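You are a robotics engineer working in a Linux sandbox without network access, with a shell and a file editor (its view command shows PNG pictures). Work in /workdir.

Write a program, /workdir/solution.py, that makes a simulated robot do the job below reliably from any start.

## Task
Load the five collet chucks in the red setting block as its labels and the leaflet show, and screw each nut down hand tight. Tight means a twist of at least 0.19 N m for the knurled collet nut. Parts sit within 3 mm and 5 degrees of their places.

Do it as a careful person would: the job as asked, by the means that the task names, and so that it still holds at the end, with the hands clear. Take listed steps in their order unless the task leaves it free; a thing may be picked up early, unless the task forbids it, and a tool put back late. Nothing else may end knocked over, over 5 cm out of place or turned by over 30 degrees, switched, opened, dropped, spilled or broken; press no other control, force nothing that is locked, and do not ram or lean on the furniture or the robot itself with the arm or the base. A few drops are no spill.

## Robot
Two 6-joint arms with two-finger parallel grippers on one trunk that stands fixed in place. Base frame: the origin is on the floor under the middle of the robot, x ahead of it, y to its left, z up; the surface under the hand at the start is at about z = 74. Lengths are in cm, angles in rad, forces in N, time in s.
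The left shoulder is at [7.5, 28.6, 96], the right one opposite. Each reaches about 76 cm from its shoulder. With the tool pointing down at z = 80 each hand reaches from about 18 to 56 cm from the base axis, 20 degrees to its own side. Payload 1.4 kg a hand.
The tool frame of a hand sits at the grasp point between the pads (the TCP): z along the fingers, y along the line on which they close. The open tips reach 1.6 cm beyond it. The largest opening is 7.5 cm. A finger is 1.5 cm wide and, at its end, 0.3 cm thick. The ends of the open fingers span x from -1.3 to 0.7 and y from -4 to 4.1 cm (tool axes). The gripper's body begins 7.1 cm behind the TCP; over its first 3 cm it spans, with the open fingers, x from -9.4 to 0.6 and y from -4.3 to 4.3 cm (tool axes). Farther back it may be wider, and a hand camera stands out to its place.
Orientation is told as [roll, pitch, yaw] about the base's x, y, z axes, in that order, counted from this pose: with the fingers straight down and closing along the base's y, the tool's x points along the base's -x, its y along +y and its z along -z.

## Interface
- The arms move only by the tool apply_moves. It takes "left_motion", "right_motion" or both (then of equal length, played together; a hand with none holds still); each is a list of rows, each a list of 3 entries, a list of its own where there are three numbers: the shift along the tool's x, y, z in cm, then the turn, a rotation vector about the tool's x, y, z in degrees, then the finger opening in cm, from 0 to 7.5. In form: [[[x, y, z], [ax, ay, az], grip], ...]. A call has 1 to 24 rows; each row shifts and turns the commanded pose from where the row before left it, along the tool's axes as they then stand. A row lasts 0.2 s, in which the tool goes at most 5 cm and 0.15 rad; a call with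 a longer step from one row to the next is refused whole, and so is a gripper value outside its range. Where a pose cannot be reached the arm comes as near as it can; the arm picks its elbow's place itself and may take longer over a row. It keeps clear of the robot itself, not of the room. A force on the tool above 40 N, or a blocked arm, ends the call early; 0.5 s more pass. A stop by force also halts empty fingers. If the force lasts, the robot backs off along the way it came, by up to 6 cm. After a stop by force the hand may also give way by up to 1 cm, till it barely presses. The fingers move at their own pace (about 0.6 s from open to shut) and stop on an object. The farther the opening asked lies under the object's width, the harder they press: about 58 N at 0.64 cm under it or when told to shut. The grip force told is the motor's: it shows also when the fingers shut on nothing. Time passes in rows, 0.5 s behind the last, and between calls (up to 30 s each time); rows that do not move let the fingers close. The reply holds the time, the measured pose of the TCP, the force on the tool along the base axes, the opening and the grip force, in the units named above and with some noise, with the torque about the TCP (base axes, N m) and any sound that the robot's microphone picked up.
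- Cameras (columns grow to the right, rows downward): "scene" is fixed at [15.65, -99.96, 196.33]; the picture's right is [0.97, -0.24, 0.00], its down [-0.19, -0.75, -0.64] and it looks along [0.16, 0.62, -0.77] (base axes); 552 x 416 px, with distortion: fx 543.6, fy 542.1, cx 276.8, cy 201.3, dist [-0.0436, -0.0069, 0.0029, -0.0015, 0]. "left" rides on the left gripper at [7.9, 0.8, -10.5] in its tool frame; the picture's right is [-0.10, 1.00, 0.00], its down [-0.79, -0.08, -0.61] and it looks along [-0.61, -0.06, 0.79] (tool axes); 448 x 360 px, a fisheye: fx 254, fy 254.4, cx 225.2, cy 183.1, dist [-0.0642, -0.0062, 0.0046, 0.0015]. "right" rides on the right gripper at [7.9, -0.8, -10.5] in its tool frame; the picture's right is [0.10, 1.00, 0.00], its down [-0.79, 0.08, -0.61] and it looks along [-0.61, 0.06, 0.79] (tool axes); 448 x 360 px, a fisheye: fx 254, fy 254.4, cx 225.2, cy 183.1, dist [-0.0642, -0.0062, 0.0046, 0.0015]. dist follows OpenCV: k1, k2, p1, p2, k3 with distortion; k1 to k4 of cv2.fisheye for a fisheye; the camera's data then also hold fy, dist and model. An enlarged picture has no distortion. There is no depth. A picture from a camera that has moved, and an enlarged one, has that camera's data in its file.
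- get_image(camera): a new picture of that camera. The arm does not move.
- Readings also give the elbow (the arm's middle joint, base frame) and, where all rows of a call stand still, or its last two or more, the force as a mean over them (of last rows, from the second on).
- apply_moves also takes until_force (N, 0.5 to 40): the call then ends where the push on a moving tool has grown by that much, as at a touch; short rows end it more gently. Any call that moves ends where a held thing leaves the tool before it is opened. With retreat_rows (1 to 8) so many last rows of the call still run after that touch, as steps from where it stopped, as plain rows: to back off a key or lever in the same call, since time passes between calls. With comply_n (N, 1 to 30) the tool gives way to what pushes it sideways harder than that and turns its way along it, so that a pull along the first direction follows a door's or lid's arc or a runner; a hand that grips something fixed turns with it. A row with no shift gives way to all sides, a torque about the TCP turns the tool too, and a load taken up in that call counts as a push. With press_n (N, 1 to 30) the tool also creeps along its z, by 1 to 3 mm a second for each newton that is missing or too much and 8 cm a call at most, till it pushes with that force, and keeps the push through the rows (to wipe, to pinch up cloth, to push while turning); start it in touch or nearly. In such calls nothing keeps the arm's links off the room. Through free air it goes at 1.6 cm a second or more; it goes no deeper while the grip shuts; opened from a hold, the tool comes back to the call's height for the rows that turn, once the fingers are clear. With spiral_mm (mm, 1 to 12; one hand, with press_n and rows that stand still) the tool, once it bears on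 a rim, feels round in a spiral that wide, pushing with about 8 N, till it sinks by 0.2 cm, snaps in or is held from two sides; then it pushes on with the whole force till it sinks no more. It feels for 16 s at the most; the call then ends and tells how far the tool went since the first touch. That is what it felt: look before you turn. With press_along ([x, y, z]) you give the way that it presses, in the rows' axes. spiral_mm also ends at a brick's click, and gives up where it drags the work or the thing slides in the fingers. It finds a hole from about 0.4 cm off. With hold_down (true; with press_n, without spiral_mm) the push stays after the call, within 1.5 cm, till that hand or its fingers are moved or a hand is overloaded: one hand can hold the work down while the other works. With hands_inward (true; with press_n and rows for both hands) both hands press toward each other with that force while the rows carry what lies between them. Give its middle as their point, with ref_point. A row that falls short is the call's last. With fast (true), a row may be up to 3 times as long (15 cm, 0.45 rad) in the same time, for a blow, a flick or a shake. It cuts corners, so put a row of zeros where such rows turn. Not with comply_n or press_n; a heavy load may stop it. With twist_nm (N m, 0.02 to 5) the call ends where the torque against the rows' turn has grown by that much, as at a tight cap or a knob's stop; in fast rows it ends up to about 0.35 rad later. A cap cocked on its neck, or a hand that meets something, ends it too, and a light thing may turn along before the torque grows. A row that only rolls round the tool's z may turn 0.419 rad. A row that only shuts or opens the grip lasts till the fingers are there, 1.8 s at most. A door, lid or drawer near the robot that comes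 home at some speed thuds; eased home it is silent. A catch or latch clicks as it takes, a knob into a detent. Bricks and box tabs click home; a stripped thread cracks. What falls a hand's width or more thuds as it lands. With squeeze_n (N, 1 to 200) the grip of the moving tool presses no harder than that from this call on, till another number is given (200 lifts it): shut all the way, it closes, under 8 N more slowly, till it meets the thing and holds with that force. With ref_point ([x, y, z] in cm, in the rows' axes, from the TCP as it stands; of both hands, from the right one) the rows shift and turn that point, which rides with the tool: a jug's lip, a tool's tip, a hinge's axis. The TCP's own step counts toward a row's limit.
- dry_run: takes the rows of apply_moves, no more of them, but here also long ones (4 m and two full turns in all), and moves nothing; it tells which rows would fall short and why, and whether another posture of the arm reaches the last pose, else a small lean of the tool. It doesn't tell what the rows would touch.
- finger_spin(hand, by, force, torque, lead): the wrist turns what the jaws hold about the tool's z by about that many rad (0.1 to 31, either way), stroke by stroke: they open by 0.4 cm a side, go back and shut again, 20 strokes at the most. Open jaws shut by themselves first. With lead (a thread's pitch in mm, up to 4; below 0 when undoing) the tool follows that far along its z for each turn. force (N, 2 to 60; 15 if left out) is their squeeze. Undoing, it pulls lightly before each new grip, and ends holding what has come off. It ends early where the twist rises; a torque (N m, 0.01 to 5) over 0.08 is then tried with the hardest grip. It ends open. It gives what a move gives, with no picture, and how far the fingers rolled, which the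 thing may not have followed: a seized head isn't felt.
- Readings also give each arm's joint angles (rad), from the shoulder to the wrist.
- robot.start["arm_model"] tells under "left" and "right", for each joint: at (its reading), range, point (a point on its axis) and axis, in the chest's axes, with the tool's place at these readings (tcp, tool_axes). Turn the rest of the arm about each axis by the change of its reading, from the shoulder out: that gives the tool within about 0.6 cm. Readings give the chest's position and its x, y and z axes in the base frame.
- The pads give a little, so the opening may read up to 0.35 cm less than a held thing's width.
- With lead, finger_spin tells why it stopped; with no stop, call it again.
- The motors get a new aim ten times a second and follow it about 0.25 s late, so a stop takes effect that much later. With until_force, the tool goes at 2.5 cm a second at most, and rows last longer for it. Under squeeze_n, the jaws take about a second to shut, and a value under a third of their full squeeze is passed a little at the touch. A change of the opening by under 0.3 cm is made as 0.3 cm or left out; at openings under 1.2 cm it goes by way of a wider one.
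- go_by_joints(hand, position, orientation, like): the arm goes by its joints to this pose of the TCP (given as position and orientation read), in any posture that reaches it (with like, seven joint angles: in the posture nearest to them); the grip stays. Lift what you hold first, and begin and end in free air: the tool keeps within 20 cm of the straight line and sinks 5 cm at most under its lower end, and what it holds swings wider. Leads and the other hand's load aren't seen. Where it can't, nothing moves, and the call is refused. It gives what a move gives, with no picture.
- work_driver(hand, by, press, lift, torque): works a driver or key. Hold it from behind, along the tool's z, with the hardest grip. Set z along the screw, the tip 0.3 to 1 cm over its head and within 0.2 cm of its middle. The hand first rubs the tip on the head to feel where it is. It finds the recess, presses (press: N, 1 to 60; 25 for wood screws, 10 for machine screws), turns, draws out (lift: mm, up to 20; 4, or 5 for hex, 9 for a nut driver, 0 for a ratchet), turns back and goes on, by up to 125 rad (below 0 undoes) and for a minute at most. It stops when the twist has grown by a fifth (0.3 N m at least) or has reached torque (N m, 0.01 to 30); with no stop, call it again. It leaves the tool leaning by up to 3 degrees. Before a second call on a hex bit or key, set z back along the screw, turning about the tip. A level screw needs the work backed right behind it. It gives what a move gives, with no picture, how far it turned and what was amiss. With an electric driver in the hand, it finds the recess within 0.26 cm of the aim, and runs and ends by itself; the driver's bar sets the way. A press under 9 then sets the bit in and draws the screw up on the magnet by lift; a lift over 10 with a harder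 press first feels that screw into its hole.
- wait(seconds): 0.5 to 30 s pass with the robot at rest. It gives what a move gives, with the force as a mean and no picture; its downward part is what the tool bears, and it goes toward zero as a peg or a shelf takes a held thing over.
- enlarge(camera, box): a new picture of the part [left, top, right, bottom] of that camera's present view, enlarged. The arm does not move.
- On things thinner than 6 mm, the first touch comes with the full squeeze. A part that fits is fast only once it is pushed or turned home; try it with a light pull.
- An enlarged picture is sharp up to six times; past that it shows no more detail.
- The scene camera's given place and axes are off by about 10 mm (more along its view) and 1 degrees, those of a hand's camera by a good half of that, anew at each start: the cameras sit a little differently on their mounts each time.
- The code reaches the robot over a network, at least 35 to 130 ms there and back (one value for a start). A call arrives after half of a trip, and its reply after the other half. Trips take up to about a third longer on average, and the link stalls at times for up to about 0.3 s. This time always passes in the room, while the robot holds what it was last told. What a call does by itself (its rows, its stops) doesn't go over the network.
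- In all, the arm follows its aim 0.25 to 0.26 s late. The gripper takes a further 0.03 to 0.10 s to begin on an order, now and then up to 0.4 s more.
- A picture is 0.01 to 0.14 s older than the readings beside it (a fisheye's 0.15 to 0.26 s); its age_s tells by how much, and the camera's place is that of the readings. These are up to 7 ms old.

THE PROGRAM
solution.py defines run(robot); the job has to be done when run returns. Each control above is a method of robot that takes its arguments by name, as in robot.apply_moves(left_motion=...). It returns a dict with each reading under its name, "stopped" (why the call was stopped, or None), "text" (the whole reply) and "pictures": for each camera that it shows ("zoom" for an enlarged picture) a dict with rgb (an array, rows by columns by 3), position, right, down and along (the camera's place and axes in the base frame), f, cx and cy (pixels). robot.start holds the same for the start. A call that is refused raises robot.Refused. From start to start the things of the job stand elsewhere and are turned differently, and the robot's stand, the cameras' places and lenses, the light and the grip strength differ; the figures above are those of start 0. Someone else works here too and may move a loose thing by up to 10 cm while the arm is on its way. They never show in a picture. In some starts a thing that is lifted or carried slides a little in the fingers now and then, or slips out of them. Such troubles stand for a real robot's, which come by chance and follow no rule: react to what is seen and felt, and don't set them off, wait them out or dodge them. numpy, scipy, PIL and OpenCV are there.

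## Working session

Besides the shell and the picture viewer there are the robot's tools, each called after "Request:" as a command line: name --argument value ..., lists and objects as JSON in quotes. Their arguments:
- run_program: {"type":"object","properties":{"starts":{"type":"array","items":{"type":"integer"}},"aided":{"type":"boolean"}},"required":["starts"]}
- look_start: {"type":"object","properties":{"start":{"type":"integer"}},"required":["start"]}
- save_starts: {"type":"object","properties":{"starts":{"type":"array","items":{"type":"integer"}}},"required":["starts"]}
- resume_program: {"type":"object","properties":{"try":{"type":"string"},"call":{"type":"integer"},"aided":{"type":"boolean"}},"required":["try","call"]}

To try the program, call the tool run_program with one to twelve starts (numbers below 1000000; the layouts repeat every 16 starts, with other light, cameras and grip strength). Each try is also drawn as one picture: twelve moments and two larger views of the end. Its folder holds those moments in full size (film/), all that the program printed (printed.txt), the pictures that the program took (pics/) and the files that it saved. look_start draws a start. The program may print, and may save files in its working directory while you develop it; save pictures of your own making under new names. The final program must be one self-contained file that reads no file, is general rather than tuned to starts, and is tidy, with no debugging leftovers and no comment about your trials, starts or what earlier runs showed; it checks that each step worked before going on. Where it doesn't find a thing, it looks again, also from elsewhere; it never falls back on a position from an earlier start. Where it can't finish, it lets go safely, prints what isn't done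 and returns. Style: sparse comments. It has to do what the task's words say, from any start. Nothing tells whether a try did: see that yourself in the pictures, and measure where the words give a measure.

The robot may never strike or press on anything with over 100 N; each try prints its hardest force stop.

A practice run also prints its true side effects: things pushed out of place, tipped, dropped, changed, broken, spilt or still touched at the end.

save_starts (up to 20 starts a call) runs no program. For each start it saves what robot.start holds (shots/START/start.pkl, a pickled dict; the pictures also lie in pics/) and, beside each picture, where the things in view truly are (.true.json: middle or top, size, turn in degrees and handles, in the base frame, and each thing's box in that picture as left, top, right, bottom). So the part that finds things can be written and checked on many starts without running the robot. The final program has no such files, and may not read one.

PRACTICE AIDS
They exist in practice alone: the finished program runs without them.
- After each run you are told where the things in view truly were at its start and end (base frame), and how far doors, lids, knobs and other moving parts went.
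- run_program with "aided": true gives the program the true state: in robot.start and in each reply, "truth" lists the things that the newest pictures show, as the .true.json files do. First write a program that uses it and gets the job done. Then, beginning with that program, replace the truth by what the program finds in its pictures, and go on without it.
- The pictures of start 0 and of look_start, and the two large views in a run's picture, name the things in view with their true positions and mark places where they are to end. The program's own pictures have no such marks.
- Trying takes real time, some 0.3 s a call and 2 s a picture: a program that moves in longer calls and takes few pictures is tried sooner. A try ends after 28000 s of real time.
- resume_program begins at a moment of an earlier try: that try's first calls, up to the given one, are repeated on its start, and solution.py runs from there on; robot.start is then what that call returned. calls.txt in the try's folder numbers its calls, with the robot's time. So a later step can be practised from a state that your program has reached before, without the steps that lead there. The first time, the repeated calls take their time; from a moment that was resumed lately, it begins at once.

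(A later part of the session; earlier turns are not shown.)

```bash
cd /workdir/dev; cat src/26_hand.py src/44_route.py src/45_plan.py src/50_body.py src/60_survey.py
```

```text
# ---------------------------------------------------------------- the robot's own shape

FINGER_ROWS = [(1.45, -0.5, 0.3), (0.8, -1.0, 0.48), (0, -1.75, 0.65), (-1, -2.7, 0.9), (-2, -3.6, 1.25),
               (-3, -4.4, 1.65), (-4.1, -5.8, 2.1), (-5.7, -9.2, 2.4)]
FINGER_BALLS = np.array([(x, t / 2, z, t / 2 + 0.05 * (1.45 - z)) for z, back, t in FINGER_ROWS
                         for x in np.linspace(back + t / 2, 0.65 - t / 2, int((0.65 - back - t) / max(0.6, t)) + 2)])
HAND_BALLS = np.array([(x, y, -8.4, 2.0) for x in np.linspace(-8.3, -0.5, 4) for y in (-3.2, -1.1, 1.1, 3.2)]
                      + [(-4.4, 0, z, 3.7) for z in (-11.5, -14.5, -17.5)]
                      + [(x, 0, -12.6, 1.3) for x in (0.5, 2.5, 4.5, 6.5)] + [(8.5, y, -12, 2.1) for y in (-0.7, 0.7)])
FINGERS = {side: Shape(boxes=[span((back - 0.4, 0.75), sorted((-0.05 * side, (t + 0.15) * side)), (z - 0.3 - t / 2, z + 0.1 + t / 3))
                              for z, back, t in FINGER_ROWS] + [span((-9.4, 0.6), sorted((-4 * side, 2.5 * side)), (-9.5, -6.3))])
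           for side in (-1, 1)}
HAND = Shape(boxes=[span((-9.4, 0.6), 4.4, (-9.5, -7.1)), span((-7.3, -1.5), 2.9, (-20, -9.5)),
                    span((7, 10), 2, (-13.5, -10.3)), span((-2, 8), 0.6, (-13.2, -12))])
LINKS = [Shape(boxes=[span(x, 3.4, (-3.4, length + 3.4))]) for x, length in ((3.4, UPPER), ((-8, 3.4), FORE), ((-10.5, 3.4), WRIST))]
TRUNK = Thing("trunk", Shape(boxes=[span((-8, 16.2), 44.3, (79.8, 86)), span((-12, -1), 5, (86, 190))]
                             + [span((1, 11), (y - 5, y + 5), (86, 100)) for y in (-30, 30)]), frame())


def hand_balls(width):
    """Balls (x, y, z, r) that make up a hand, in the tool's frame."""
    one = FINGER_BALLS + [0, width / 2, 0, 0]
    return np.vstack([one, one * [1, -1, 1, 1], HAND_BALLS])


def part_balls(part, hold):
    """Balls that make up a part, which has this pose in the tool's frame."""
    z, r = part.shape.outline.T
    heights = np.linspace(0.5, part.shape.length - 0.5, int(part.shape.length / 0.8) + 1)
    return np.c_[carry(hold, np.outer(heights, Z)), [r[abs(z - h) < abs(z - h).min() + 0.9].max() for h in heights]]


def arm_balls(arm, q, balls):
    """Middles and radii of the balls of a whole arm, with these riding on its tool."""
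    p, axes, tool = arm.chain(q)
    _, shoulder, elbow, wrist, hand, _ = np.moveaxis(p, -2, 0)
    tube = (turn(axes[..., 2, :] * BEND) @ unit(wrist - elbow)[..., None])[..., 0]
    links = [elbow + t * (shoulder - elbow) for t in (0, 0.15, 0.3)] + [wrist - d * tube for d in range(0, 25, 4)]
    links += [hand + t * (wrist - hand) + d * axes[..., 4, :] for t in (0, 0.6) for d in (0, 4, 7.5)]
    return np.concatenate([carry(tool, balls[:, :3]), np.stack(links, -2)], -2), np.r_[balls[:, 3], np.full(len(links), 4.4)]


def finger_things(tool, width):
    return [Thing("finger", FINGERS[side], tool @ frame(pos=side * width / 2 * Y)) for side in (-1, 1)]


def arm_things(arm, q=None):
    """An arm as things that are in the way of the other one."""
    p, axes, tool = arm.chain(arm.true_joints() if q is None else q)
    ways, side = unit(np.diff(p[1:5], axis=0)), axes[1]
    links = [Thing("link", shape, frame(np.stack([np.cross(side, way), side, way], 1), at)) for shape, at, way in zip(LINKS, p[1:], ways)]
    return finger_things(tool, arm.width) + [Thing("hand", HAND, tool)] + links


def clearance(points, radii, things, most, floor=BENCH):
    """The least gap, up to some most, between each set of balls and the bench or these things."""
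    flat, radii = points.reshape(-1, 3), np.broadcast_to(radii, points.shape[:-1]).ravel()
    if not len(flat):
        return np.zeros(points.shape[:-2])
    room, reach = np.minimum(flat[:, 2] - radii - floor, most), radii + most
    low, high = np.ascontiguousarray(flat.T) - reach, np.ascontiguousarray(flat.T) + reach
    first, last = low.min(1), high.max(1)
    for thing in things:
        a, b = thing.bounds
        if (a < last).all() and (b > first).all():
            near = np.nonzero((low[2] < b[2]) & (high[1] > a[1]) & (low[1] < b[1]) & (high[0] > a[0]) & (low[0] < b[0]))[0]
            near = near[box_distance((flat[near] - thing.pose[:3, 3]) @ thing.pose[:3, :3], thing.shape.hull) < radii[near] + np.maximum(room[near], 0)]
            if len(near):
                room[near] = np.minimum(room[near], thing.distance(flat[near]) - radii[near])
    return room.reshape(points.shape[:-1]).min(-1)


# ---------------------------------------------------------------- free ways and good views

RNG = np.random.default_rng(0)
NEVER = 99.0


def row_lengths(a, b):
    cosine = (np.einsum("...ij,...ij", a[..., :3, :3], b[..., :3, :3]) - 1) / 2
    return np.maximum(norm(a[..., :3, 3] - b[..., :3, 3]) / 4.6, np.arccos(np.clip(cosine, -1, 1)) / 0.138)


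def route(arm, goal, balls, things, margin=2.5):
    """Joint angles on a free way to the goal, and a safe speed at each; None if there is no such way."""
    ends = np.array([arm.true_joints(), goal])
    tools = arm.forward(ends)
    steps = [(3, 0), (6, 0), (10, 0), (16, 0), (0, 4), (4, 4), (8, 6), (14, 8), (6, 12)]
    rise = np.array([0, -1, 0.2, 0.6, 0, 0])
    mixed = ends[0] + np.clip(RNG.random((70, 1)) + RNG.normal(0, 0.25, (70, 6)), 0, 1) * (ends[1] - ends[0])
    mixed[30:, 1:4] += RNG.random((40, 1)) ** 0.5 * ([-0.6, 1.7, 1.0] - mixed[30:, 1:4])
    nodes = np.vstack([arm.inverse(shifted(tools, up * Z - back * tools[:, :3, 2]))[0] for up, back in steps]
                      + [ends + by * rise for by in (0.15, 0.3, 0.5, 0.8)]
                      + [mixed + 0.7 * RNG.random((70, 1)) * rise + RNG.normal(0, 0.2, (70, 6))])
    nodes = np.vstack([ends, nodes[arm.room(nodes) > 0.02]])
    at_ends = clearance(*arm_balls(arm, ends, balls), things, margin)

    def spare(q):
        away = 4 * row_lengths(arm.forward(q)[:, None], tools)
        free = clearance(*arm_balls(arm, q, balls), things, 4.0)
        return free - np.minimum((at_ends - 0.2 + 0.2 * away).min(1), margin), free

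    nodes = nodes[spare(nodes)[0] >= 0]
    thirds = arm.forward(nodes[:, None] + np.linspace(0, 1, 4)[:, None, None, None] * (nodes - nodes[:, None]))
    length = row_lengths(thirds[:-1], thirds[1:]).sum(0)
    cost, known = length + 1.5, {}
    for _ in range(250):
        far, before = dijkstra(cost, indices=0, return_predecessors=True)
        if far[1] > 900:
            return None
        path = [1]
        while path[0]:
            path.insert(0, before[path[0]])
        for i, j in zip(path, path[1:]):
            if (i, j) not in known:
                q = np.linspace(nodes[i], nodes[j], int(4 * length[i, j]) + 3)[1:]
                over, free = spare(q)
                if over.min() < 0:
                    cost[i, j] = cost[j, i] = 1000
                    break
                known[i, j] = q, free
        else:
            q, free = (np.concatenate(column) for column in zip(*(known[edge] for edge in zip(path, path[1:]))))
            return q, np.clip(0.15 + ndimage.minimum_filter1d(free, 5) / 5, 0.3, 0.95)
    return None


def vantage(arm, spots, things, blockers, unlike=(), steep=0.6, far=20.0):
    """Sets of joint angles from which an arm's camera sees these spots well, and from another side than some given eyes."""
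    target, count = np.mean(spots, axis=0), 2500
    ways = unit(RNG.normal(size=(count, 3)))
    ways[:, 2] = abs(ways[:, 2])
    seen = unit(np.c_[RNG.uniform(-0.3, 0.3, count), RNG.uniform(-0.55, -0.25, count), np.ones(count)])
    own, world = across(seen), across(-ways) @ turn(ways * RNG.uniform(-np.pi, np.pi, (count, 1)))
    rot = np.swapaxes(np.concatenate([world, -ways[:, None]], 1), 1, 2) @ np.concatenate([own, seen[:, None]], 1)
    q = arm.inverse(frame(rot, target + ways * RNG.uniform(far * 0.85, far + 22, (count, 1))) @ inverse(arm.mount))[0]
    q = np.vstack([arm.true_joints(), q[arm.room(q) > 0.1]])
    tools = arm.forward(q)
    eyes = tools @ arm.mount
    sight = eyes[:, :3, 3] - target
    cost = ((norm(sight) - far) / 14) ** 2 + 2 * (np.arcsin(unit(sight)[:, 2]) - steep) ** 2 + 0.2 * norm(q - q[0])
    for eye in unlike:
        cost += 2.5 * (unit(sight) @ unit(eye - target)) ** 4
    x, y, z = carry(inverse(eyes[0]), [target])[0]
    cost[0] += -0.5 if abs(x) < 0.55 * z and -0.65 * z < y < -0.15 * z else NEVER
    order = np.argsort(cost)[:120]
    order = order[clearance(*arm_balls(arm, q[order], hand_balls(arm.width)), things, 3.0) > 2.0]
    rated = []
    for i in order[:40]:
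        if len(rated) < 3 or cost[i] < sorted(rated)[2][0]:
            rated.append((cost[i] + 6 * hidden(np.asarray(spots), eyes[i, :3, 3], blockers + finger_things(tools[i], arm.width)).mean(), i))
    return [q[i] for total, i in sorted(rated)[:4] if total < NEVER / 2]


# ---------------------------------------------------------------- choosing grips

STEP = np.radians(12)
SPINS = frame(about(Z, np.arange(30) * STEP))
PADS = ((-0.35, 0.2, 0.0), (-0.1, 0.85, 0.25), (0.0, 1.15, 0.9))
SPARE, BACK, HIGH_HOVER, AWKWARD = 1.2, 5.0, 2.2, 3.5


@dataclass(eq=False)
class Seat:
    """Where a part goes, what holds it there, and the heights above that where it enters and where it is let go."""
    place: np.ndarray
    holder: Thing = None
    mouth: float = 0.0
    drop: float = 0.0

    def pose(self, height=0.0):
        return shifted(self.place, height * Z)


@dataclass(eq=False)
class Move:
    cost: float
    arm: Arm
    part: Thing
    seat: Seat
    grip: np.ndarray
    width: float


def grip_places(kind, shape):
    """Heights at which a part may be gripped, each with its width there and a cost."""
    if kind == "chuck":
        return [(10.7, 2.72, 0), (11.6, 2.76, 0.3), (8.1, 4.55, 0.8), (5.6, 2.85, 1.5)]
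    heights = {"collet": (2.6, 1.8, 3.1), "nut": (1.25, 1.55, 1.8)}.get(kind) or (min(5.6, shape.length - 1.9), shape.length - 1.2)
    return [(height, 2 * shape.radius, cost) for height, cost in zip(heights, (0, 0.4, 1.2))]


@functools.cache
def grip_table(kind, shape, tight):
    """The ways to grip a part: tool poses in its frame, widths and costs. For tight spots there are more."""
    rows = []
    leans = np.radians(np.arange(-170, 171, 5 if tight else 10))
    for lean, (height, width, cost), (x, z, more) in itertools.product(leans, grip_places(kind, shape), PADS):
        pose, balls = frame(about(Y, -lean) @ DOWN, height * Z) @ frame(pos=(-x, 0, -z)), hand_balls(width + 0.5)
        free = shape.distance(carry(pose, balls[:, :3])) - balls[:, 3] + 0.05 * np.clip(1.45 - balls[:, 2], 0, 7)
        if free.min() > 0.1 and (tight or cost + more < 1.6):
            rows += [(frame(about(Z, k * STEP / 3)) @ pose, width, cost + more) for k in range(3 if tight else 1)]
    return tuple(map(np.array, zip(*rows)))


def backed(tool, by):
    return shifted(tool, by * unit(0.6 * Z - tool[..., :3, 2]))


def grip_costs(arm, pose, table, lift, things, tight=False, only=True):
    """For each grip and spin: how awkward it is to close on a part in this pose and lift it, or to do the reverse."""
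    grips, widths = table[:2]
    tools = pose @ SPINS @ grips[:, None]
    cost = 0.5 * np.arccos(np.clip(-tools[..., 2, 2], -1, 1)) ** 2 + 8 * tools[..., 2, 1] ** 2
    out, least = np.full(cost.shape, NEVER), -0.25 if tight else 0.1
    for width in set(widths):
        at = np.nonzero((tools[..., 2, 2] < 0.2) & (abs(tools[..., 2, 1]) < 0.45) & (only & (widths == width))[:, None])
        tool = tools[at]
        q, room = arm.inverse(np.array([tool, backed(tool, BACK), shifted(tool, lift * Z), backed(tool, 2), shifted(tool, lift / 2 * Z)]))
        room, free = room.min(0), np.ones(len(tool))
        for joints, spare in zip(q, (SPARE, SPARE, 0, SPARE, 0)):
            alive = (room > 0.02) & (free > least)
            points, radii = arm_balls(arm, joints[alive], hand_balls(width + spare))
            off_bench = (points[..., 2] - radii).min(1) > BENCH + 0.12
            free[alive] = np.minimum(free[alive], np.where(off_bench, clearance(points, radii, things, 1.0, BENCH - 0.6), -1))
        out[at] = np.where((room > 0.02) & (free > least), cost[at] + 3 * (1 - free) ** 2 + 40 * np.maximum(0.25 - room, 0) ** 2, NEVER)
    return out


def lift_for(part, things):
    """How far a part has to rise to come free of what it stands in or on."""
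    if not part.upright:
        return 2.0
    heights = np.arange(0, 10, 0.25)
    line = part.foot + np.outer(heights, Z)
    held = np.any([thing.distance(line) < min(part.shape.radius, 1.0) + 0.06 for thing in things], axis=0)
    return max(2.0, heights[held].max(initial=0) + 1.1)


class Planner:
    """Weighs ways to move parts among things that stand still. Whim varies the choice after a failure."""

    def __init__(self, arms, things, bench, whim=0.0):
        self.arms, self.things, self.bench, self.whim, self.known = arms, things + [TRUNK], bench, whim, {}

    def costs(self, arm, part, pose, lift, tight=False, only=True):
        key = arm, part.shape, pose.tobytes(), lift, tight, np.asarray(only).tobytes()
            others = [thing for thing in self.things if thing is not part]
            costs = grip_costs(arm, pose, grip_table(part.kind, part.shape, tight), lift, others, tight, only)
            self.known[key] = costs + self.whim * (RNG.random((len(costs), 1)) + RNG.random(len(SPINS)) + RNG.random())

    def takes(self, arm, part, tight=False, pose=None):
        lift = lift_for(part, [thing for thing in self.things if thing is not part]) if pose is None else 2.0
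        costs = self.costs(arm, part, part.pose if pose is None else pose, lift, tight)
        return costs + grip_table(part.kind, part.shape, tight)[2][:, None]

    def least_take(self, part, tight=False):
        return min(self.takes(arm, part, tight).min() for arm in self.arms)

    def move(self, part, seat, tight=False, pose=None):
        """The least awkward way to bring a part straight to a seat."""
        grips, widths, _ = grip_table(part.kind, part.shape, tight)
        moves, lift = [], seat.mouth - seat.drop + HIGH_HOVER if seat.holder else 2.0
        for arm in self.arms:
            take = self.takes(arm, part, tight, pose)
            total = take.min(1)
            if total.min() < NEVER:
                only = total < total.min() + 3 if tight else True
                total = total + self.costs(arm, part, seat.pose(seat.drop), lift, tight, only).min(1)
            best = total.argmin()
            moves.append(Move(total[best], arm, part, seat, SPINS[take[best].argmin()] @ grips[best], widths[best]))
        return min(moves, key=lambda move: move.cost)

    def rests(self, part, count):
        """Free places on the bench where a part could be put down."""
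        others, seats = [thing for thing in self.things if thing is not part], []
        for _ in range(400):
            spot = np.r_[RNG.uniform(24, 54), RNG.normal(0.7 * part.middle[1], 16), BENCH]
            flat = part.kind in ("chuck", "cutter") or (part.axis[2] < 0.5 and len(seats) % 2)
            yaw = RNG.normal(np.pi, 1.0)
            pose = lying(part.shape, spot + part.shape.radius * Z, yaw) if flat else frame(pos=spot)
            balls = part_balls(part, pose)
            if beyond(self.bench, spot) < (-7 if flat else -4) and clearance(balls[:, :3], balls[:, 3], others, 3.0, 0) > 2.0:
                seats.append(Seat(pose))
                if len(seats) == count:
                    break
        return seats

    def relay(self, part, seats, tight=False):
        """The best move to a place on the bench from which a part can go on to one of these seats."""
        best = None
        for tried, rest in enumerate(self.rests(part, 36) if self.least_take(part, tight) < NEVER else ()):
            move = self.move(part, rest, tight)
            if move.cost < NEVER:
                move.cost += min(20, *(self.move(part, seat, pose=rest.place).cost for seat in seats))
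                best = move if best is None or move.cost < best.cost else best
            if best and best.cost < self.least_take(part, tight) + 1.2 + 0.2 * tried:
                break
        return best

    def turn(self, part, angle):
        """The best grip for turning a seated part by up to this angle; gives the move and the angle of one stroke."""
        grips, widths, _ = grip_table(part.kind, part.shape, False)
        options, sign = [], int(np.sign(angle))
        for arm in self.arms:
            worst = costs = self.costs(arm, part, part.pose, 0.3) + grip_table(part.kind, part.shape, False)[2][:, None]
            for steps in range(1, int(np.ceil(abs(angle) / STEP)) + 1):
                worst = np.maximum(worst, np.roll(costs, -sign * steps, 1))
                grip, spin = np.unravel_index(worst.argmin(), worst.shape)
                stroke = min(steps * STEP, abs(angle))
                move = Move(worst[grip, spin] + 2 * abs(angle) / stroke, arm, part, None, SPINS[spin] @ grips[grip], widths[grip])
                options.append((move, sign * stroke))
        return min(options, key=lambda option: option[0].cost)


# ---------------------------------------------------------------- moving and looking

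WIDE = (76, 0, 374, 230)


class Body:
    """The robot's controls, in terms of true poses."""

    def __init__(self, robot):
        self.robot, self.reply = robot, robot.start
        self.arms = [Arm(name, robot.start) for name in ("left", "right")]
        self.lens = {arm: robot.start["pictures"][arm.name] for arm in self.arms}

    def other(self, arm):
        return self.arms[arm is self.arms[0]]

    def take(self, reply):
        self.reply = reply
        for arm in self.arms:
            arm.read = arm.pose_in(reply)
            arm.follow(arm.joints_read(arm.read))
            arm.width = reply[arm.name + "_width"]
        return reply

    def wait(self, seconds=0.5):
        return self.take(self.robot.wait(seconds=seconds))

    @staticmethod
    def paced(arm, way, speed, weight, fresh, count=None):
        """Commands and likely readings, one a row, along a list of true joint angles; it starts and ends gently."""
        q = np.vstack([arm.true_joints()] + list(way))
        q = np.vstack([np.linspace(a, b, 8, endpoint=False) for a, b in zip(q[:-1], q[1:])] + [q[-1:]])
        aims, readings = arm.commands(q, arm.weight if weight is None else weight, fresh)
        tools = arm.forward(aims)
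        along = np.r_[0, np.cumsum(row_lengths(tools[:-1], tools[1:]) / np.repeat(np.broadcast_to(speed, len(way)), 8) + 1e-7)]
        count = count or int(np.ceil(along[-1] + (1.5 if along[-1] > 0.5 else 0)))
        steps = np.ones(count)
        steps[[0, -1]] = 0.4 if count > 2 else 1
        at = np.cumsum(steps) / steps.sum() * along[-1]
        rows = np.stack([np.interp(at, along, column) for column in np.hstack([aims, readings]).T], -1)
        return rows[:, :6], rows[:, 6:]

    def drive(self, ways, speed=0.95, weight=None, fresh=False, **options):
        """Runs the arms through lists of true joint angles; gives the reason if it was stopped."""
        count = max(len(self.paced(arm, way, speed, weight, fresh)[0]) for arm, way in ways.items())
        aims, readings = {}, {}
        for arm, way in ways.items():
            aims[arm], readings[arm] = self.paced(arm, way, speed, weight, fresh, count)
            arm.weight = arm.weight if weight is None else weight
        for part in (slice(first, first + 24) for first in range(0, count, 24)):
            rows = {}
            for arm, q in aims.items():
                poses, arm.aim = arm.forward(np.vstack([arm.aim, q[part]])), q[part][-1]
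                rows[arm.name + "_motion"] = [[m[:3, 3].tolist(), np.degrees(turn_vector(m[:3, :3])).tolist(), arm.grip]
                                              for m in inverse(poses[:-1]) @ poses[1:]]
            reply = self.robot.apply_moves(**rows, **options)
            stopped = reply["stopped"] or "out of reach" in reply["text"] and "out of reach"
            for arm in readings if not stopped else ():
                for q in readings[arm][part][:-2]:
                    arm.follow(q)
            self.take(reply)
            if stopped:
                for arm in aims:
                    arm.assume_free()
                return stopped
        return None

    def set_grip(self, arm, width, **options):
        arm.grip = float(np.clip(width, 0, 7.5))
        return self.take(self.robot.apply_moves(**{arm.name + "_motion": [[[0, 0, 0], [0, 0, 0], arm.grip]]}, **options))

    def look(self, arm, box=WIDE):
        return View(self.robot.enlarge(camera=arm.name, box=list(box))["pictures"]["zoom"], arm)

    def look_at(self, arm, points, margin=1.0):
        """The sharpest picture that shows these points with a margin round them."""
        lens, c = self.lens[arm], carry(inverse(arm.camera()), np.reshape(points, (-1, 3)))
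        flat, pad = c[:, :2] / np.maximum(c[:, 2:], 1), margin / max(c[:, 2].min(), 1)
        low, high = flat.min(0) - pad, flat.max(0) + pad
        middle, half = (low + high) / 2, max((high - low).max() / 2, 0.15)
        size = np.array(lens["rgb"].shape[1::-1])
        aim = np.clip(fisheye_pixels(lens, np.r_[middle, 1.0]), 12, size - 12)
        box = None
        for reach in np.linspace(8, 190, 92):
            box = np.r_[np.maximum(aim - reach, 0), np.minimum(aim + reach, size)]
            corners = np.array([box[[i, j]] for i in (0, 2) for j in (1, 3)])
            spans = cv2.fisheye.undistortPoints(
                corners[None], np.array([[lens["f"], 0, lens["cx"]], [0, lens["fy"], lens["cy"]], [0, 0, 1]]),
                np.asarray(lens["dist"], float))[0]
            got = np.ptp(spans, axis=0).max() / 2
            if got >= half + abs((spans.min(0) + spans.max(0)) / 2 - middle).max():
                break
        return self.look(arm, np.round(box).astype(int).tolist())


# ---------------------------------------------------------------- survey

MIRROR = np.array([-1, 1, 1, 1, -1, -1])
SURVEY = np.array([
    [-0.59, 0.16, 1.81, 0.70, -0.57, -1.72], [-0.46, 0.44, 1.50, 1.03, 0.06, -1.73],
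    [-0.49, -0.37, 1.75, 1.31, 0.54, -1.21], [-1.10, -0.11, 2.20, 1.37, 0.53, 0.20],
    [-0.54, 0.58, 1.20, 1.24, -0.23, 1.26], [-0.07, 0.05, 2.04, 0.51, 0.22, 1.25],
    [0.22, 0.17, 1.52, 1.19, 0.13, 1.90], [0.72, -0.73, 2.38, 0.89, -0.27, 1.71],
    [0.65, 0.55, 1.15, 1.14, -0.45, 1.55], [0.60, 0.27, 1.07, 1.30, -0.49, -0.01],
    [0.88, 0.00, 2.02, 1.30, -0.62, -0.18], [0.34, 0.26, 1.64, 1.19, -0.46, -1.76]])
PARK = np.array([0.55, -0.55, 2.0, 1.35, 0.0, 0.0])


def own_side(arm, q):
    return q if arm.side > 0 else q * MIRROR
```

```bash
cd /workdir/dev; cat src/65_hands.py src/70_handle.py
```

```text
# ---------------------------------------------------------------- safe moves and close looks

class Hands(Body):
    """Moves that keep clear of the things that are known."""

    def __init__(self, robot):
        super().__init__(robot)
        self.things = []

    def note(self, *what):
        pass

    def resting(self, *but):
        return [t for t in self.things if t not in but and all(t is not arm.load for arm in self.arms)]

    def take(self, reply):
        super().take(reply)
        for arm in self.arms:
            if arm.load:
                arm.load.pose = arm.tool @ arm.hold
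        return reply

    def balls(self, arm):
        more = [part_balls(arm.load, arm.hold)] if arm.load else [hand_balls(arm.grip)] * int(abs(arm.grip - arm.width) > 0.5)
        return np.vstack([hand_balls(arm.width)] + more)

    def in_the_way(self, arm):
        other = self.other(arm)
        return self.resting() + [TRUNK] + arm_things(other) + [other.load] * bool(other.load)

    def travel(self, arm, q, margin=2.5, keep_off=()):
        """Goes to these joint angles if there is a free way."""
        found = route(arm, q, self.balls(arm), self.in_the_way(arm) + list(keep_off), margin)
        arm.assume_free()
        stopped = found and self.drive({arm: found[0]}, found[1])
        if stopped:
            raise Trouble(stopped)
        return bool(found)

    def park(self, arm):
        return any(self.travel(arm, own_side(arm, PARK), margin) for margin in (2.5, 2.5, 1.0, 0.3))

    def go(self, arm, tool, later=()):
        """Goes to this pose of the tool; the other arm makes way if it has to, for that pose or for later ones."""
        q = arm.inverse(np.array([tool, *later]))[0]
        near = clearance(*arm_balls(arm, q, self.balls(arm)), arm_things(self.other(arm)), 4.0, 0).min() < 3.0
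        if near or not self.travel(arm, q[0]):
            self.park(self.other(arm))
            if not any(self.travel(arm, q[0], margin) for margin in (2.5, 1.2, 1.2, 0.5)):
                raise Trouble("no free way")

    def slide(self, arm, pose, speed=0.2, **options):
        """A straight move of the tool."""
        q, room = arm.inverse(blend(arm.tool, pose, int(2 * row_lengths(arm.tool, pose)) + 1))
        stopped = "out of reach" if room.min() < min(arm.room(arm.true_joints()), 0) - 0.03 else self.drive({arm: q}, speed, **options)
        if stopped:
            raise Trouble(stopped)

    def settle(self, arm, pose, within=0.12, speed=0.2, tries=3):
        """Goes to a pose and makes up for what the soft joints fall short."""
        for _ in range(tries):
            self.slide(arm, pose, speed)
            off = gap(pose, arm.tool)
            if norm(off[:3]) < within and norm(off[3:]) < within / 5:
                break

    def look(self, arm, box=WIDE):
        view, other = super().look(arm, box), self.other(arm)
        view.fingers += arm_things(other)
        return view

    def watch(self, arm, spots, unlike=(), keep_off=(), **wishes):
        """Brings an arm's camera to where it sees these spots."""
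        things = self.in_the_way(arm) + list(keep_off)
        blockers = [t for t in self.in_the_way(arm) if t.distance(np.asarray(spots)).min() > 0.1]
        options = vantage(arm, spots, things, blockers, unlike, **wishes)
        for q in options:
            if norm(q - arm.true_joints()) < 1e-3 or self.travel(arm, q, keep_off=keep_off):
                self.note("watch", [], [], norm(arm.camera()[:3, 3] - np.mean(spots, axis=0)), np.degrees(np.arcsin(unit(arm.camera()[:3, 3] - np.mean(spots, axis=0))[2])))
                return True
        self.note("NOWATCH", [], [], len(options), arm, np.mean(spots, axis=0))
        return False


# ---------------------------------------------------------------- picking up, putting in and turning

HOVER = 0.45
WITHIN = {"chuck": 0.3, "collet": 0.13, "cutter": 0.08, "nut": 0.11}
CHUCK_WEIGHT, CHUCK_CENTRE = 4.6, 7.7


def ring(centre, radius, heights):
    return np.vstack([centre + radius * about(Z, np.arange(6) * np.pi / 3)[..., 0] + height * Z for height in heights])


def lined_up(arm, goal):
    """The tool's pose that puts the held part's foot and axis where the goal has them."""
    lean = turn_between(arm.load.axis, goal[:3, 2])
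    tool = swung(arm.tool, lean, arm.load.foot) if norm(turn_vector(lean)) > 0.015 else arm.tool
    return shifted(tool, goal[:3, 3] - arm.load.foot)


def best_fit(part, poses, views, free, reach, **options):
    """Fits a part from each of these poses and keeps the best."""
    trials, options["blockers"] = [part.at(pose) for pose in poses], [t for t in options["blockers"] if t is not part]
    for trial in trials:
        trial.rating = fit(trial, views, free, reach, **options)
    best = max(trials, key=lambda trial: trial.rating)
    part.pose = best.pose
    return best.rating


class Handler(Hands):
    def __init__(self, robot):
        super().__init__(robot)
        self.bench, self.hints, self.whim = None, [], 0.0

    def planner(self):
        return Planner(self.arms, self.resting(), self.bench, self.whim)

    def lose(self, part):
        """Forgets where a part is, but keeps the place to look at first."""
        self.hints.append(np.r_[part.middle[:2], BENCH + 2])
        self.things.remove(part)

    def near(self, move, later=()):
        """Brings the open hand near to its grip and takes a picture of the part."""
        tool, move.arm.grip = move.part.pose @ move.grip, move.width + SPARE
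        self.go(move.arm, backed(tool, BACK), [tool, *later])
        return self.look_at(move.arm, move.part.corners, 1.5)

    def close_in(self, arm, tool):
        self.settle(arm, backed(tool, 1.5), 0.25, 0.3, 2)
        self.settle(arm, tool, 0.14, tries=2)

    def let_go(self, arm, width):
        """Takes the strain off the arm, opens the hand and backs away."""
        self.slide(arm, arm.tool, weight=0.0, fresh=True)
        self.set_grip(arm, width)
        arm.load = None
        self.slide(arm, backed(arm.tool, BACK), 0.3)

    def pick(self, move):
        arm, part = move.arm, move.part
        lift, before = lift_for(part, self.resting(part)), part.pose
        view = self.near(move, [shifted(part.pose @ move.grip, lift * Z)])
        if len(Probes(part, view, part.middle, self.resting(), 220).uv) > 30:
            met = fit(part, [view], freedom(part, 0.25, 0.03), 0.7, blockers=self.resting())
            self.note("pregrasp", [view], [part], met, part.foot - before[:3, 3])
            if met < 0.4 or norm(part.foot - before[:3, 3]) > 1.2:
                self.lose(part)
                raise Trouble(f"the {part.kind} is not where it was")
        self.close_in(arm, part.pose @ move.grip)
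        self.set_grip(arm, 0, squeeze_n=200)
        self.note("closed", [], [], arm.width, move.width, gap(part.pose @ move.grip, arm.tool))
        if not -0.5 < arm.width - move.width < 0.25:
            self.let_go(arm, move.width + SPARE)
            self.lose(part)
            raise Trouble(f"the {part.kind} is not between the fingers")
        hold = inverse(arm.tool) @ part.pose
        centre = carry(hold, [move.grip[2, 3] * Z])[0]
        hold = swung(hold, turn_between(hold[:3, 2], unit(hold[:3, 2] * [1, 0, 1])), centre)
        arm.load, arm.hold, part.origin = part, shifted(hold, -centre[1] * Y), part.foot.copy()
        if part.kind == "chuck":
            arm.lever = carry(arm.hold, [CHUCK_CENTRE * Z])[0]
            self.slide(arm, shifted(arm.tool, 0.2 * Z), weight=CHUCK_WEIGHT)
        self.slide(arm, shifted(arm.tool, lift * Z), 0.3)

    def check_hold(self, arm, views, reach):
        """Fits the held part to pictures, as it may have slid or swung in the fingers."""
        part, axes = arm.load, arm.tool[:3, :3]
        options = dict(free=leeway((0.25, 0.1, 0.25), (0.012, 0.05), 0.012, axes), blockers=self.things, centre=arm.tool[:3, 3])
        start = part.pose
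        met = best_fit(part, [start], views, reach=reach, **options)
        if met < 0.45:
            poses = [shifted(swung(start, about(axes[:, 1], swing), arm.tool[:3, 3]), -slid * Z)
                     for swing in (0, -0.15, 0.15, -0.35, 0.35) for slid in (0, 0.8)]
            met = best_fit(part, poses, views, reach=0.7, **options)
        self.note("hold", views, [part], met, part.foot - start[:3, 3], np.degrees(gap(start, part.pose)[3:]))
        part.pose = part.pose if met > 0.3 else start
        arm.hold = inverse(arm.tool) @ part.pose

    def bring(self, arm, seat):
        """Carries the held part to above a seat; the other hand's camera comes to watch."""
        part, lift = arm.load, seat.mouth - seat.drop + HIGH_HOVER
        table = inverse(arm.hold)[None], np.array([arm.width])
        costs = grip_costs(arm, seat.pose(seat.drop), table, lift, self.resting() + [TRUNK], True)[0]
        if costs.min() >= NEVER:
            costs = grip_costs(arm, seat.pose(seat.drop + 0.4), table, lift - 1.4, self.resting() + [TRUNK], True)[0]
        if costs.min() >= NEVER:
            raise Trouble(f"the {part.kind} cannot be put there in this grip")
        low = seat.pose(seat.drop) @ SPINS[costs.argmin()] @ inverse(arm.hold)
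        later = [low, backed(low, BACK)]
        self.go(arm, shifted(low, lift * Z), later)
        if seat.holder:
            spots = ring(seat.pose(seat.mouth)[:3, 3], part.shape.radius * (part.kind != "chuck") + 0.3, (0.2, 1.4))
            keep_off = [thing for tool in later for thing in arm_things(arm, arm.inverse(tool)[0])]
            self.watch(self.other(arm), spots, [arm.camera()[:3, 3]], keep_off, steep=0.45)

    def steer(self, arm, goal, within, tries, speed=0.15):
        """Brings the held part to a pose by the readings, pushing only lightly; gives how far it stays above."""
        for _ in range(tries):
            self.slide(arm, lined_up(arm, goal), speed)
            off = arm.load.foot - goal[:3, 3]
            if norm(off[:2]) < within and abs(off[2]) < 0.2:
                break
        self.note("steer", [], [], _, off, np.degrees(turn_vector(turn_between(arm.load.axis, goal[:3, 2]))))
        return off[2]

    def aim(self, arm, guide, goal):
        """Lines the held part up above the thing that it is to meet, as both cameras see them."""
        part, within = arm.load, WITHIN[arm.load.kind]
        for attempt in range(5):
            spots = [part.foot, part.point(0, 0, min(part.shape.length, 8)), goal[:3, 3] - 2.5 * Z]
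            views = [self.look_at(eye, spots, part.shape.radius + 0.8) for eye in self.arms]
            known = fit(guide, views, leeway(0), 0.45, 0.25, self.things)
            self.note("guide", views, [guide], known)
            self.check_hold(arm, views, 0.3 if attempt else 0.7)
            off = part.foot - goal[:3, 3]
            if norm(off[:2]) < within * (1 + 0.1 * attempt) and abs(off[2]) < 0.3 and part.axis @ goal[:3, 2] > 0.9995:
                return
            self.steer(arm, goal, 0.8 * within, 3)

    def enter(self, arm, seat, guide):
        for _ in range(4):
            self.aim(arm, guide, seat.pose(seat.mouth + HOVER))
            if self.steer(arm, seat.pose(seat.mouth - 0.6), 1.0, 2) < 0.35:
                return
            self.slide(arm, lined_up(arm, seat.pose(seat.mouth + 1.5)), fresh=True)
        raise Trouble(f"the {arm.load.kind} does not go in")

    def put(self, arm, seat, guide=None):
        """Puts the held part into its seat or down on the bench, and lets go."""
        part = arm.load
        self.bring(arm, seat)
        if seat.holder:
            self.enter(arm, seat, guide or seat.holder)
        else:
            self.check_hold(arm, [self.look_at(arm, part.corners)], 0.7)
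            self.steer(arm, seat.pose(0.6), 0.5, 2, 0.25)
        if guide:
            self.steer(arm, seat.pose(0.8), 0.2, 1, 0.25)
            self.aim(arm, seat.holder, seat.pose(0.6))
        elif part.foot[2] > seat.pose(seat.drop + 1.5)[2, 3]:
            self.steer(arm, seat.pose(seat.drop + 0.7), 0.2, 1, 0.25)
        self.steer(arm, seat.pose(seat.drop - 0.1), 1.0, 2)
        self.let_go(arm, arm.width + SPARE + 0.1)
        part.pose = seat.pose()

    def locate(self, part, seat, heights):
        """Looks at a part on its holder with both cameras; gives its height above the seat, or None if it is not there."""
        for again in range(3):
            views = [self.look_at(arm, part.at(seat.pose()).corners, 1.5) for arm in self.arms]
            known = fit(seat.holder, views, leeway(0), 0.45, 0.25, self.things)
            met = best_fit(part, [seat.pose(h) for h in heights], views, leeway((0.08, 0.08, 0.15), 0.012), 0.4, blockers=self.things)
            height = part.foot[2] - seat.place[2, 3]
            self.note("locate", views, [part, seat.holder], known, met, part.foot - seat.place[:3, 3], part.axis)
            part.pose = seat.pose(height)
            if met > 0.42:
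                return height, views
            if again < 2:
                arm = self.arms[again]
                self.watch(arm, ring(part.middle, part.shape.radius + 0.3, (0.5, 1.5)), [view.eye for view in views], steep=0.5)
        return None, views

    def surround(self, part, angle, holder):
        """Brings an open hand round a seated part so that it can turn it; gives the arm, the axis' foot and a stroke's angle."""
        move, stroke = self.planner().turn(part, angle)
        if move.cost >= NEVER:
            raise Trouble(f"no hand can turn the {part.kind}")
        tool = part.pose @ move.grip
        view = self.near(move, [swung(tool, about(Z, t * stroke), part.foot) for t in (0.25, 0.5, 0.75, 1)])
        eye = view.eye.copy()
        known = fit(holder, [view], leeway(0), 0.45, 0.25, self.things)
        error = (view.eye - eye) * (known > 0.4)
        self.note("surround", [view], [holder, part], move.arm, move.cost, np.degrees(stroke), known, error)
        self.close_in(move.arm, shifted(tool, -error))
        return move.arm, part.foot - error, stroke

    def twist(self, arm, foot, angle, speed, press, most, squeeze):
        """One stroke about an upright axis; gives how far it went and whether the torque stopped it."""
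        self.set_grip(arm, 0, squeeze_n=squeeze)
        start = arm.tool
        way = [shifted(swung(start, about(Z, t * angle), foot), -press(t) * Z) for t in np.linspace(0, 1, 15)[1:]]
        stopped = self.drive({arm: arm.inverse(np.array(way))[0]}, speed, twist_nm=most)
        turned = turn_vector(arm.tool[:3, :3] @ start[:3, :3].T)[2]
        self.note("twist", [], [], arm.width, np.degrees(angle), np.degrees(turned), arm.tool[2, 3] - start[2, 3], *self.feel(arm), stopped)
        if stopped and "torque" not in stopped:
            raise Trouble(stopped)
        return turned, bool(stopped)
```

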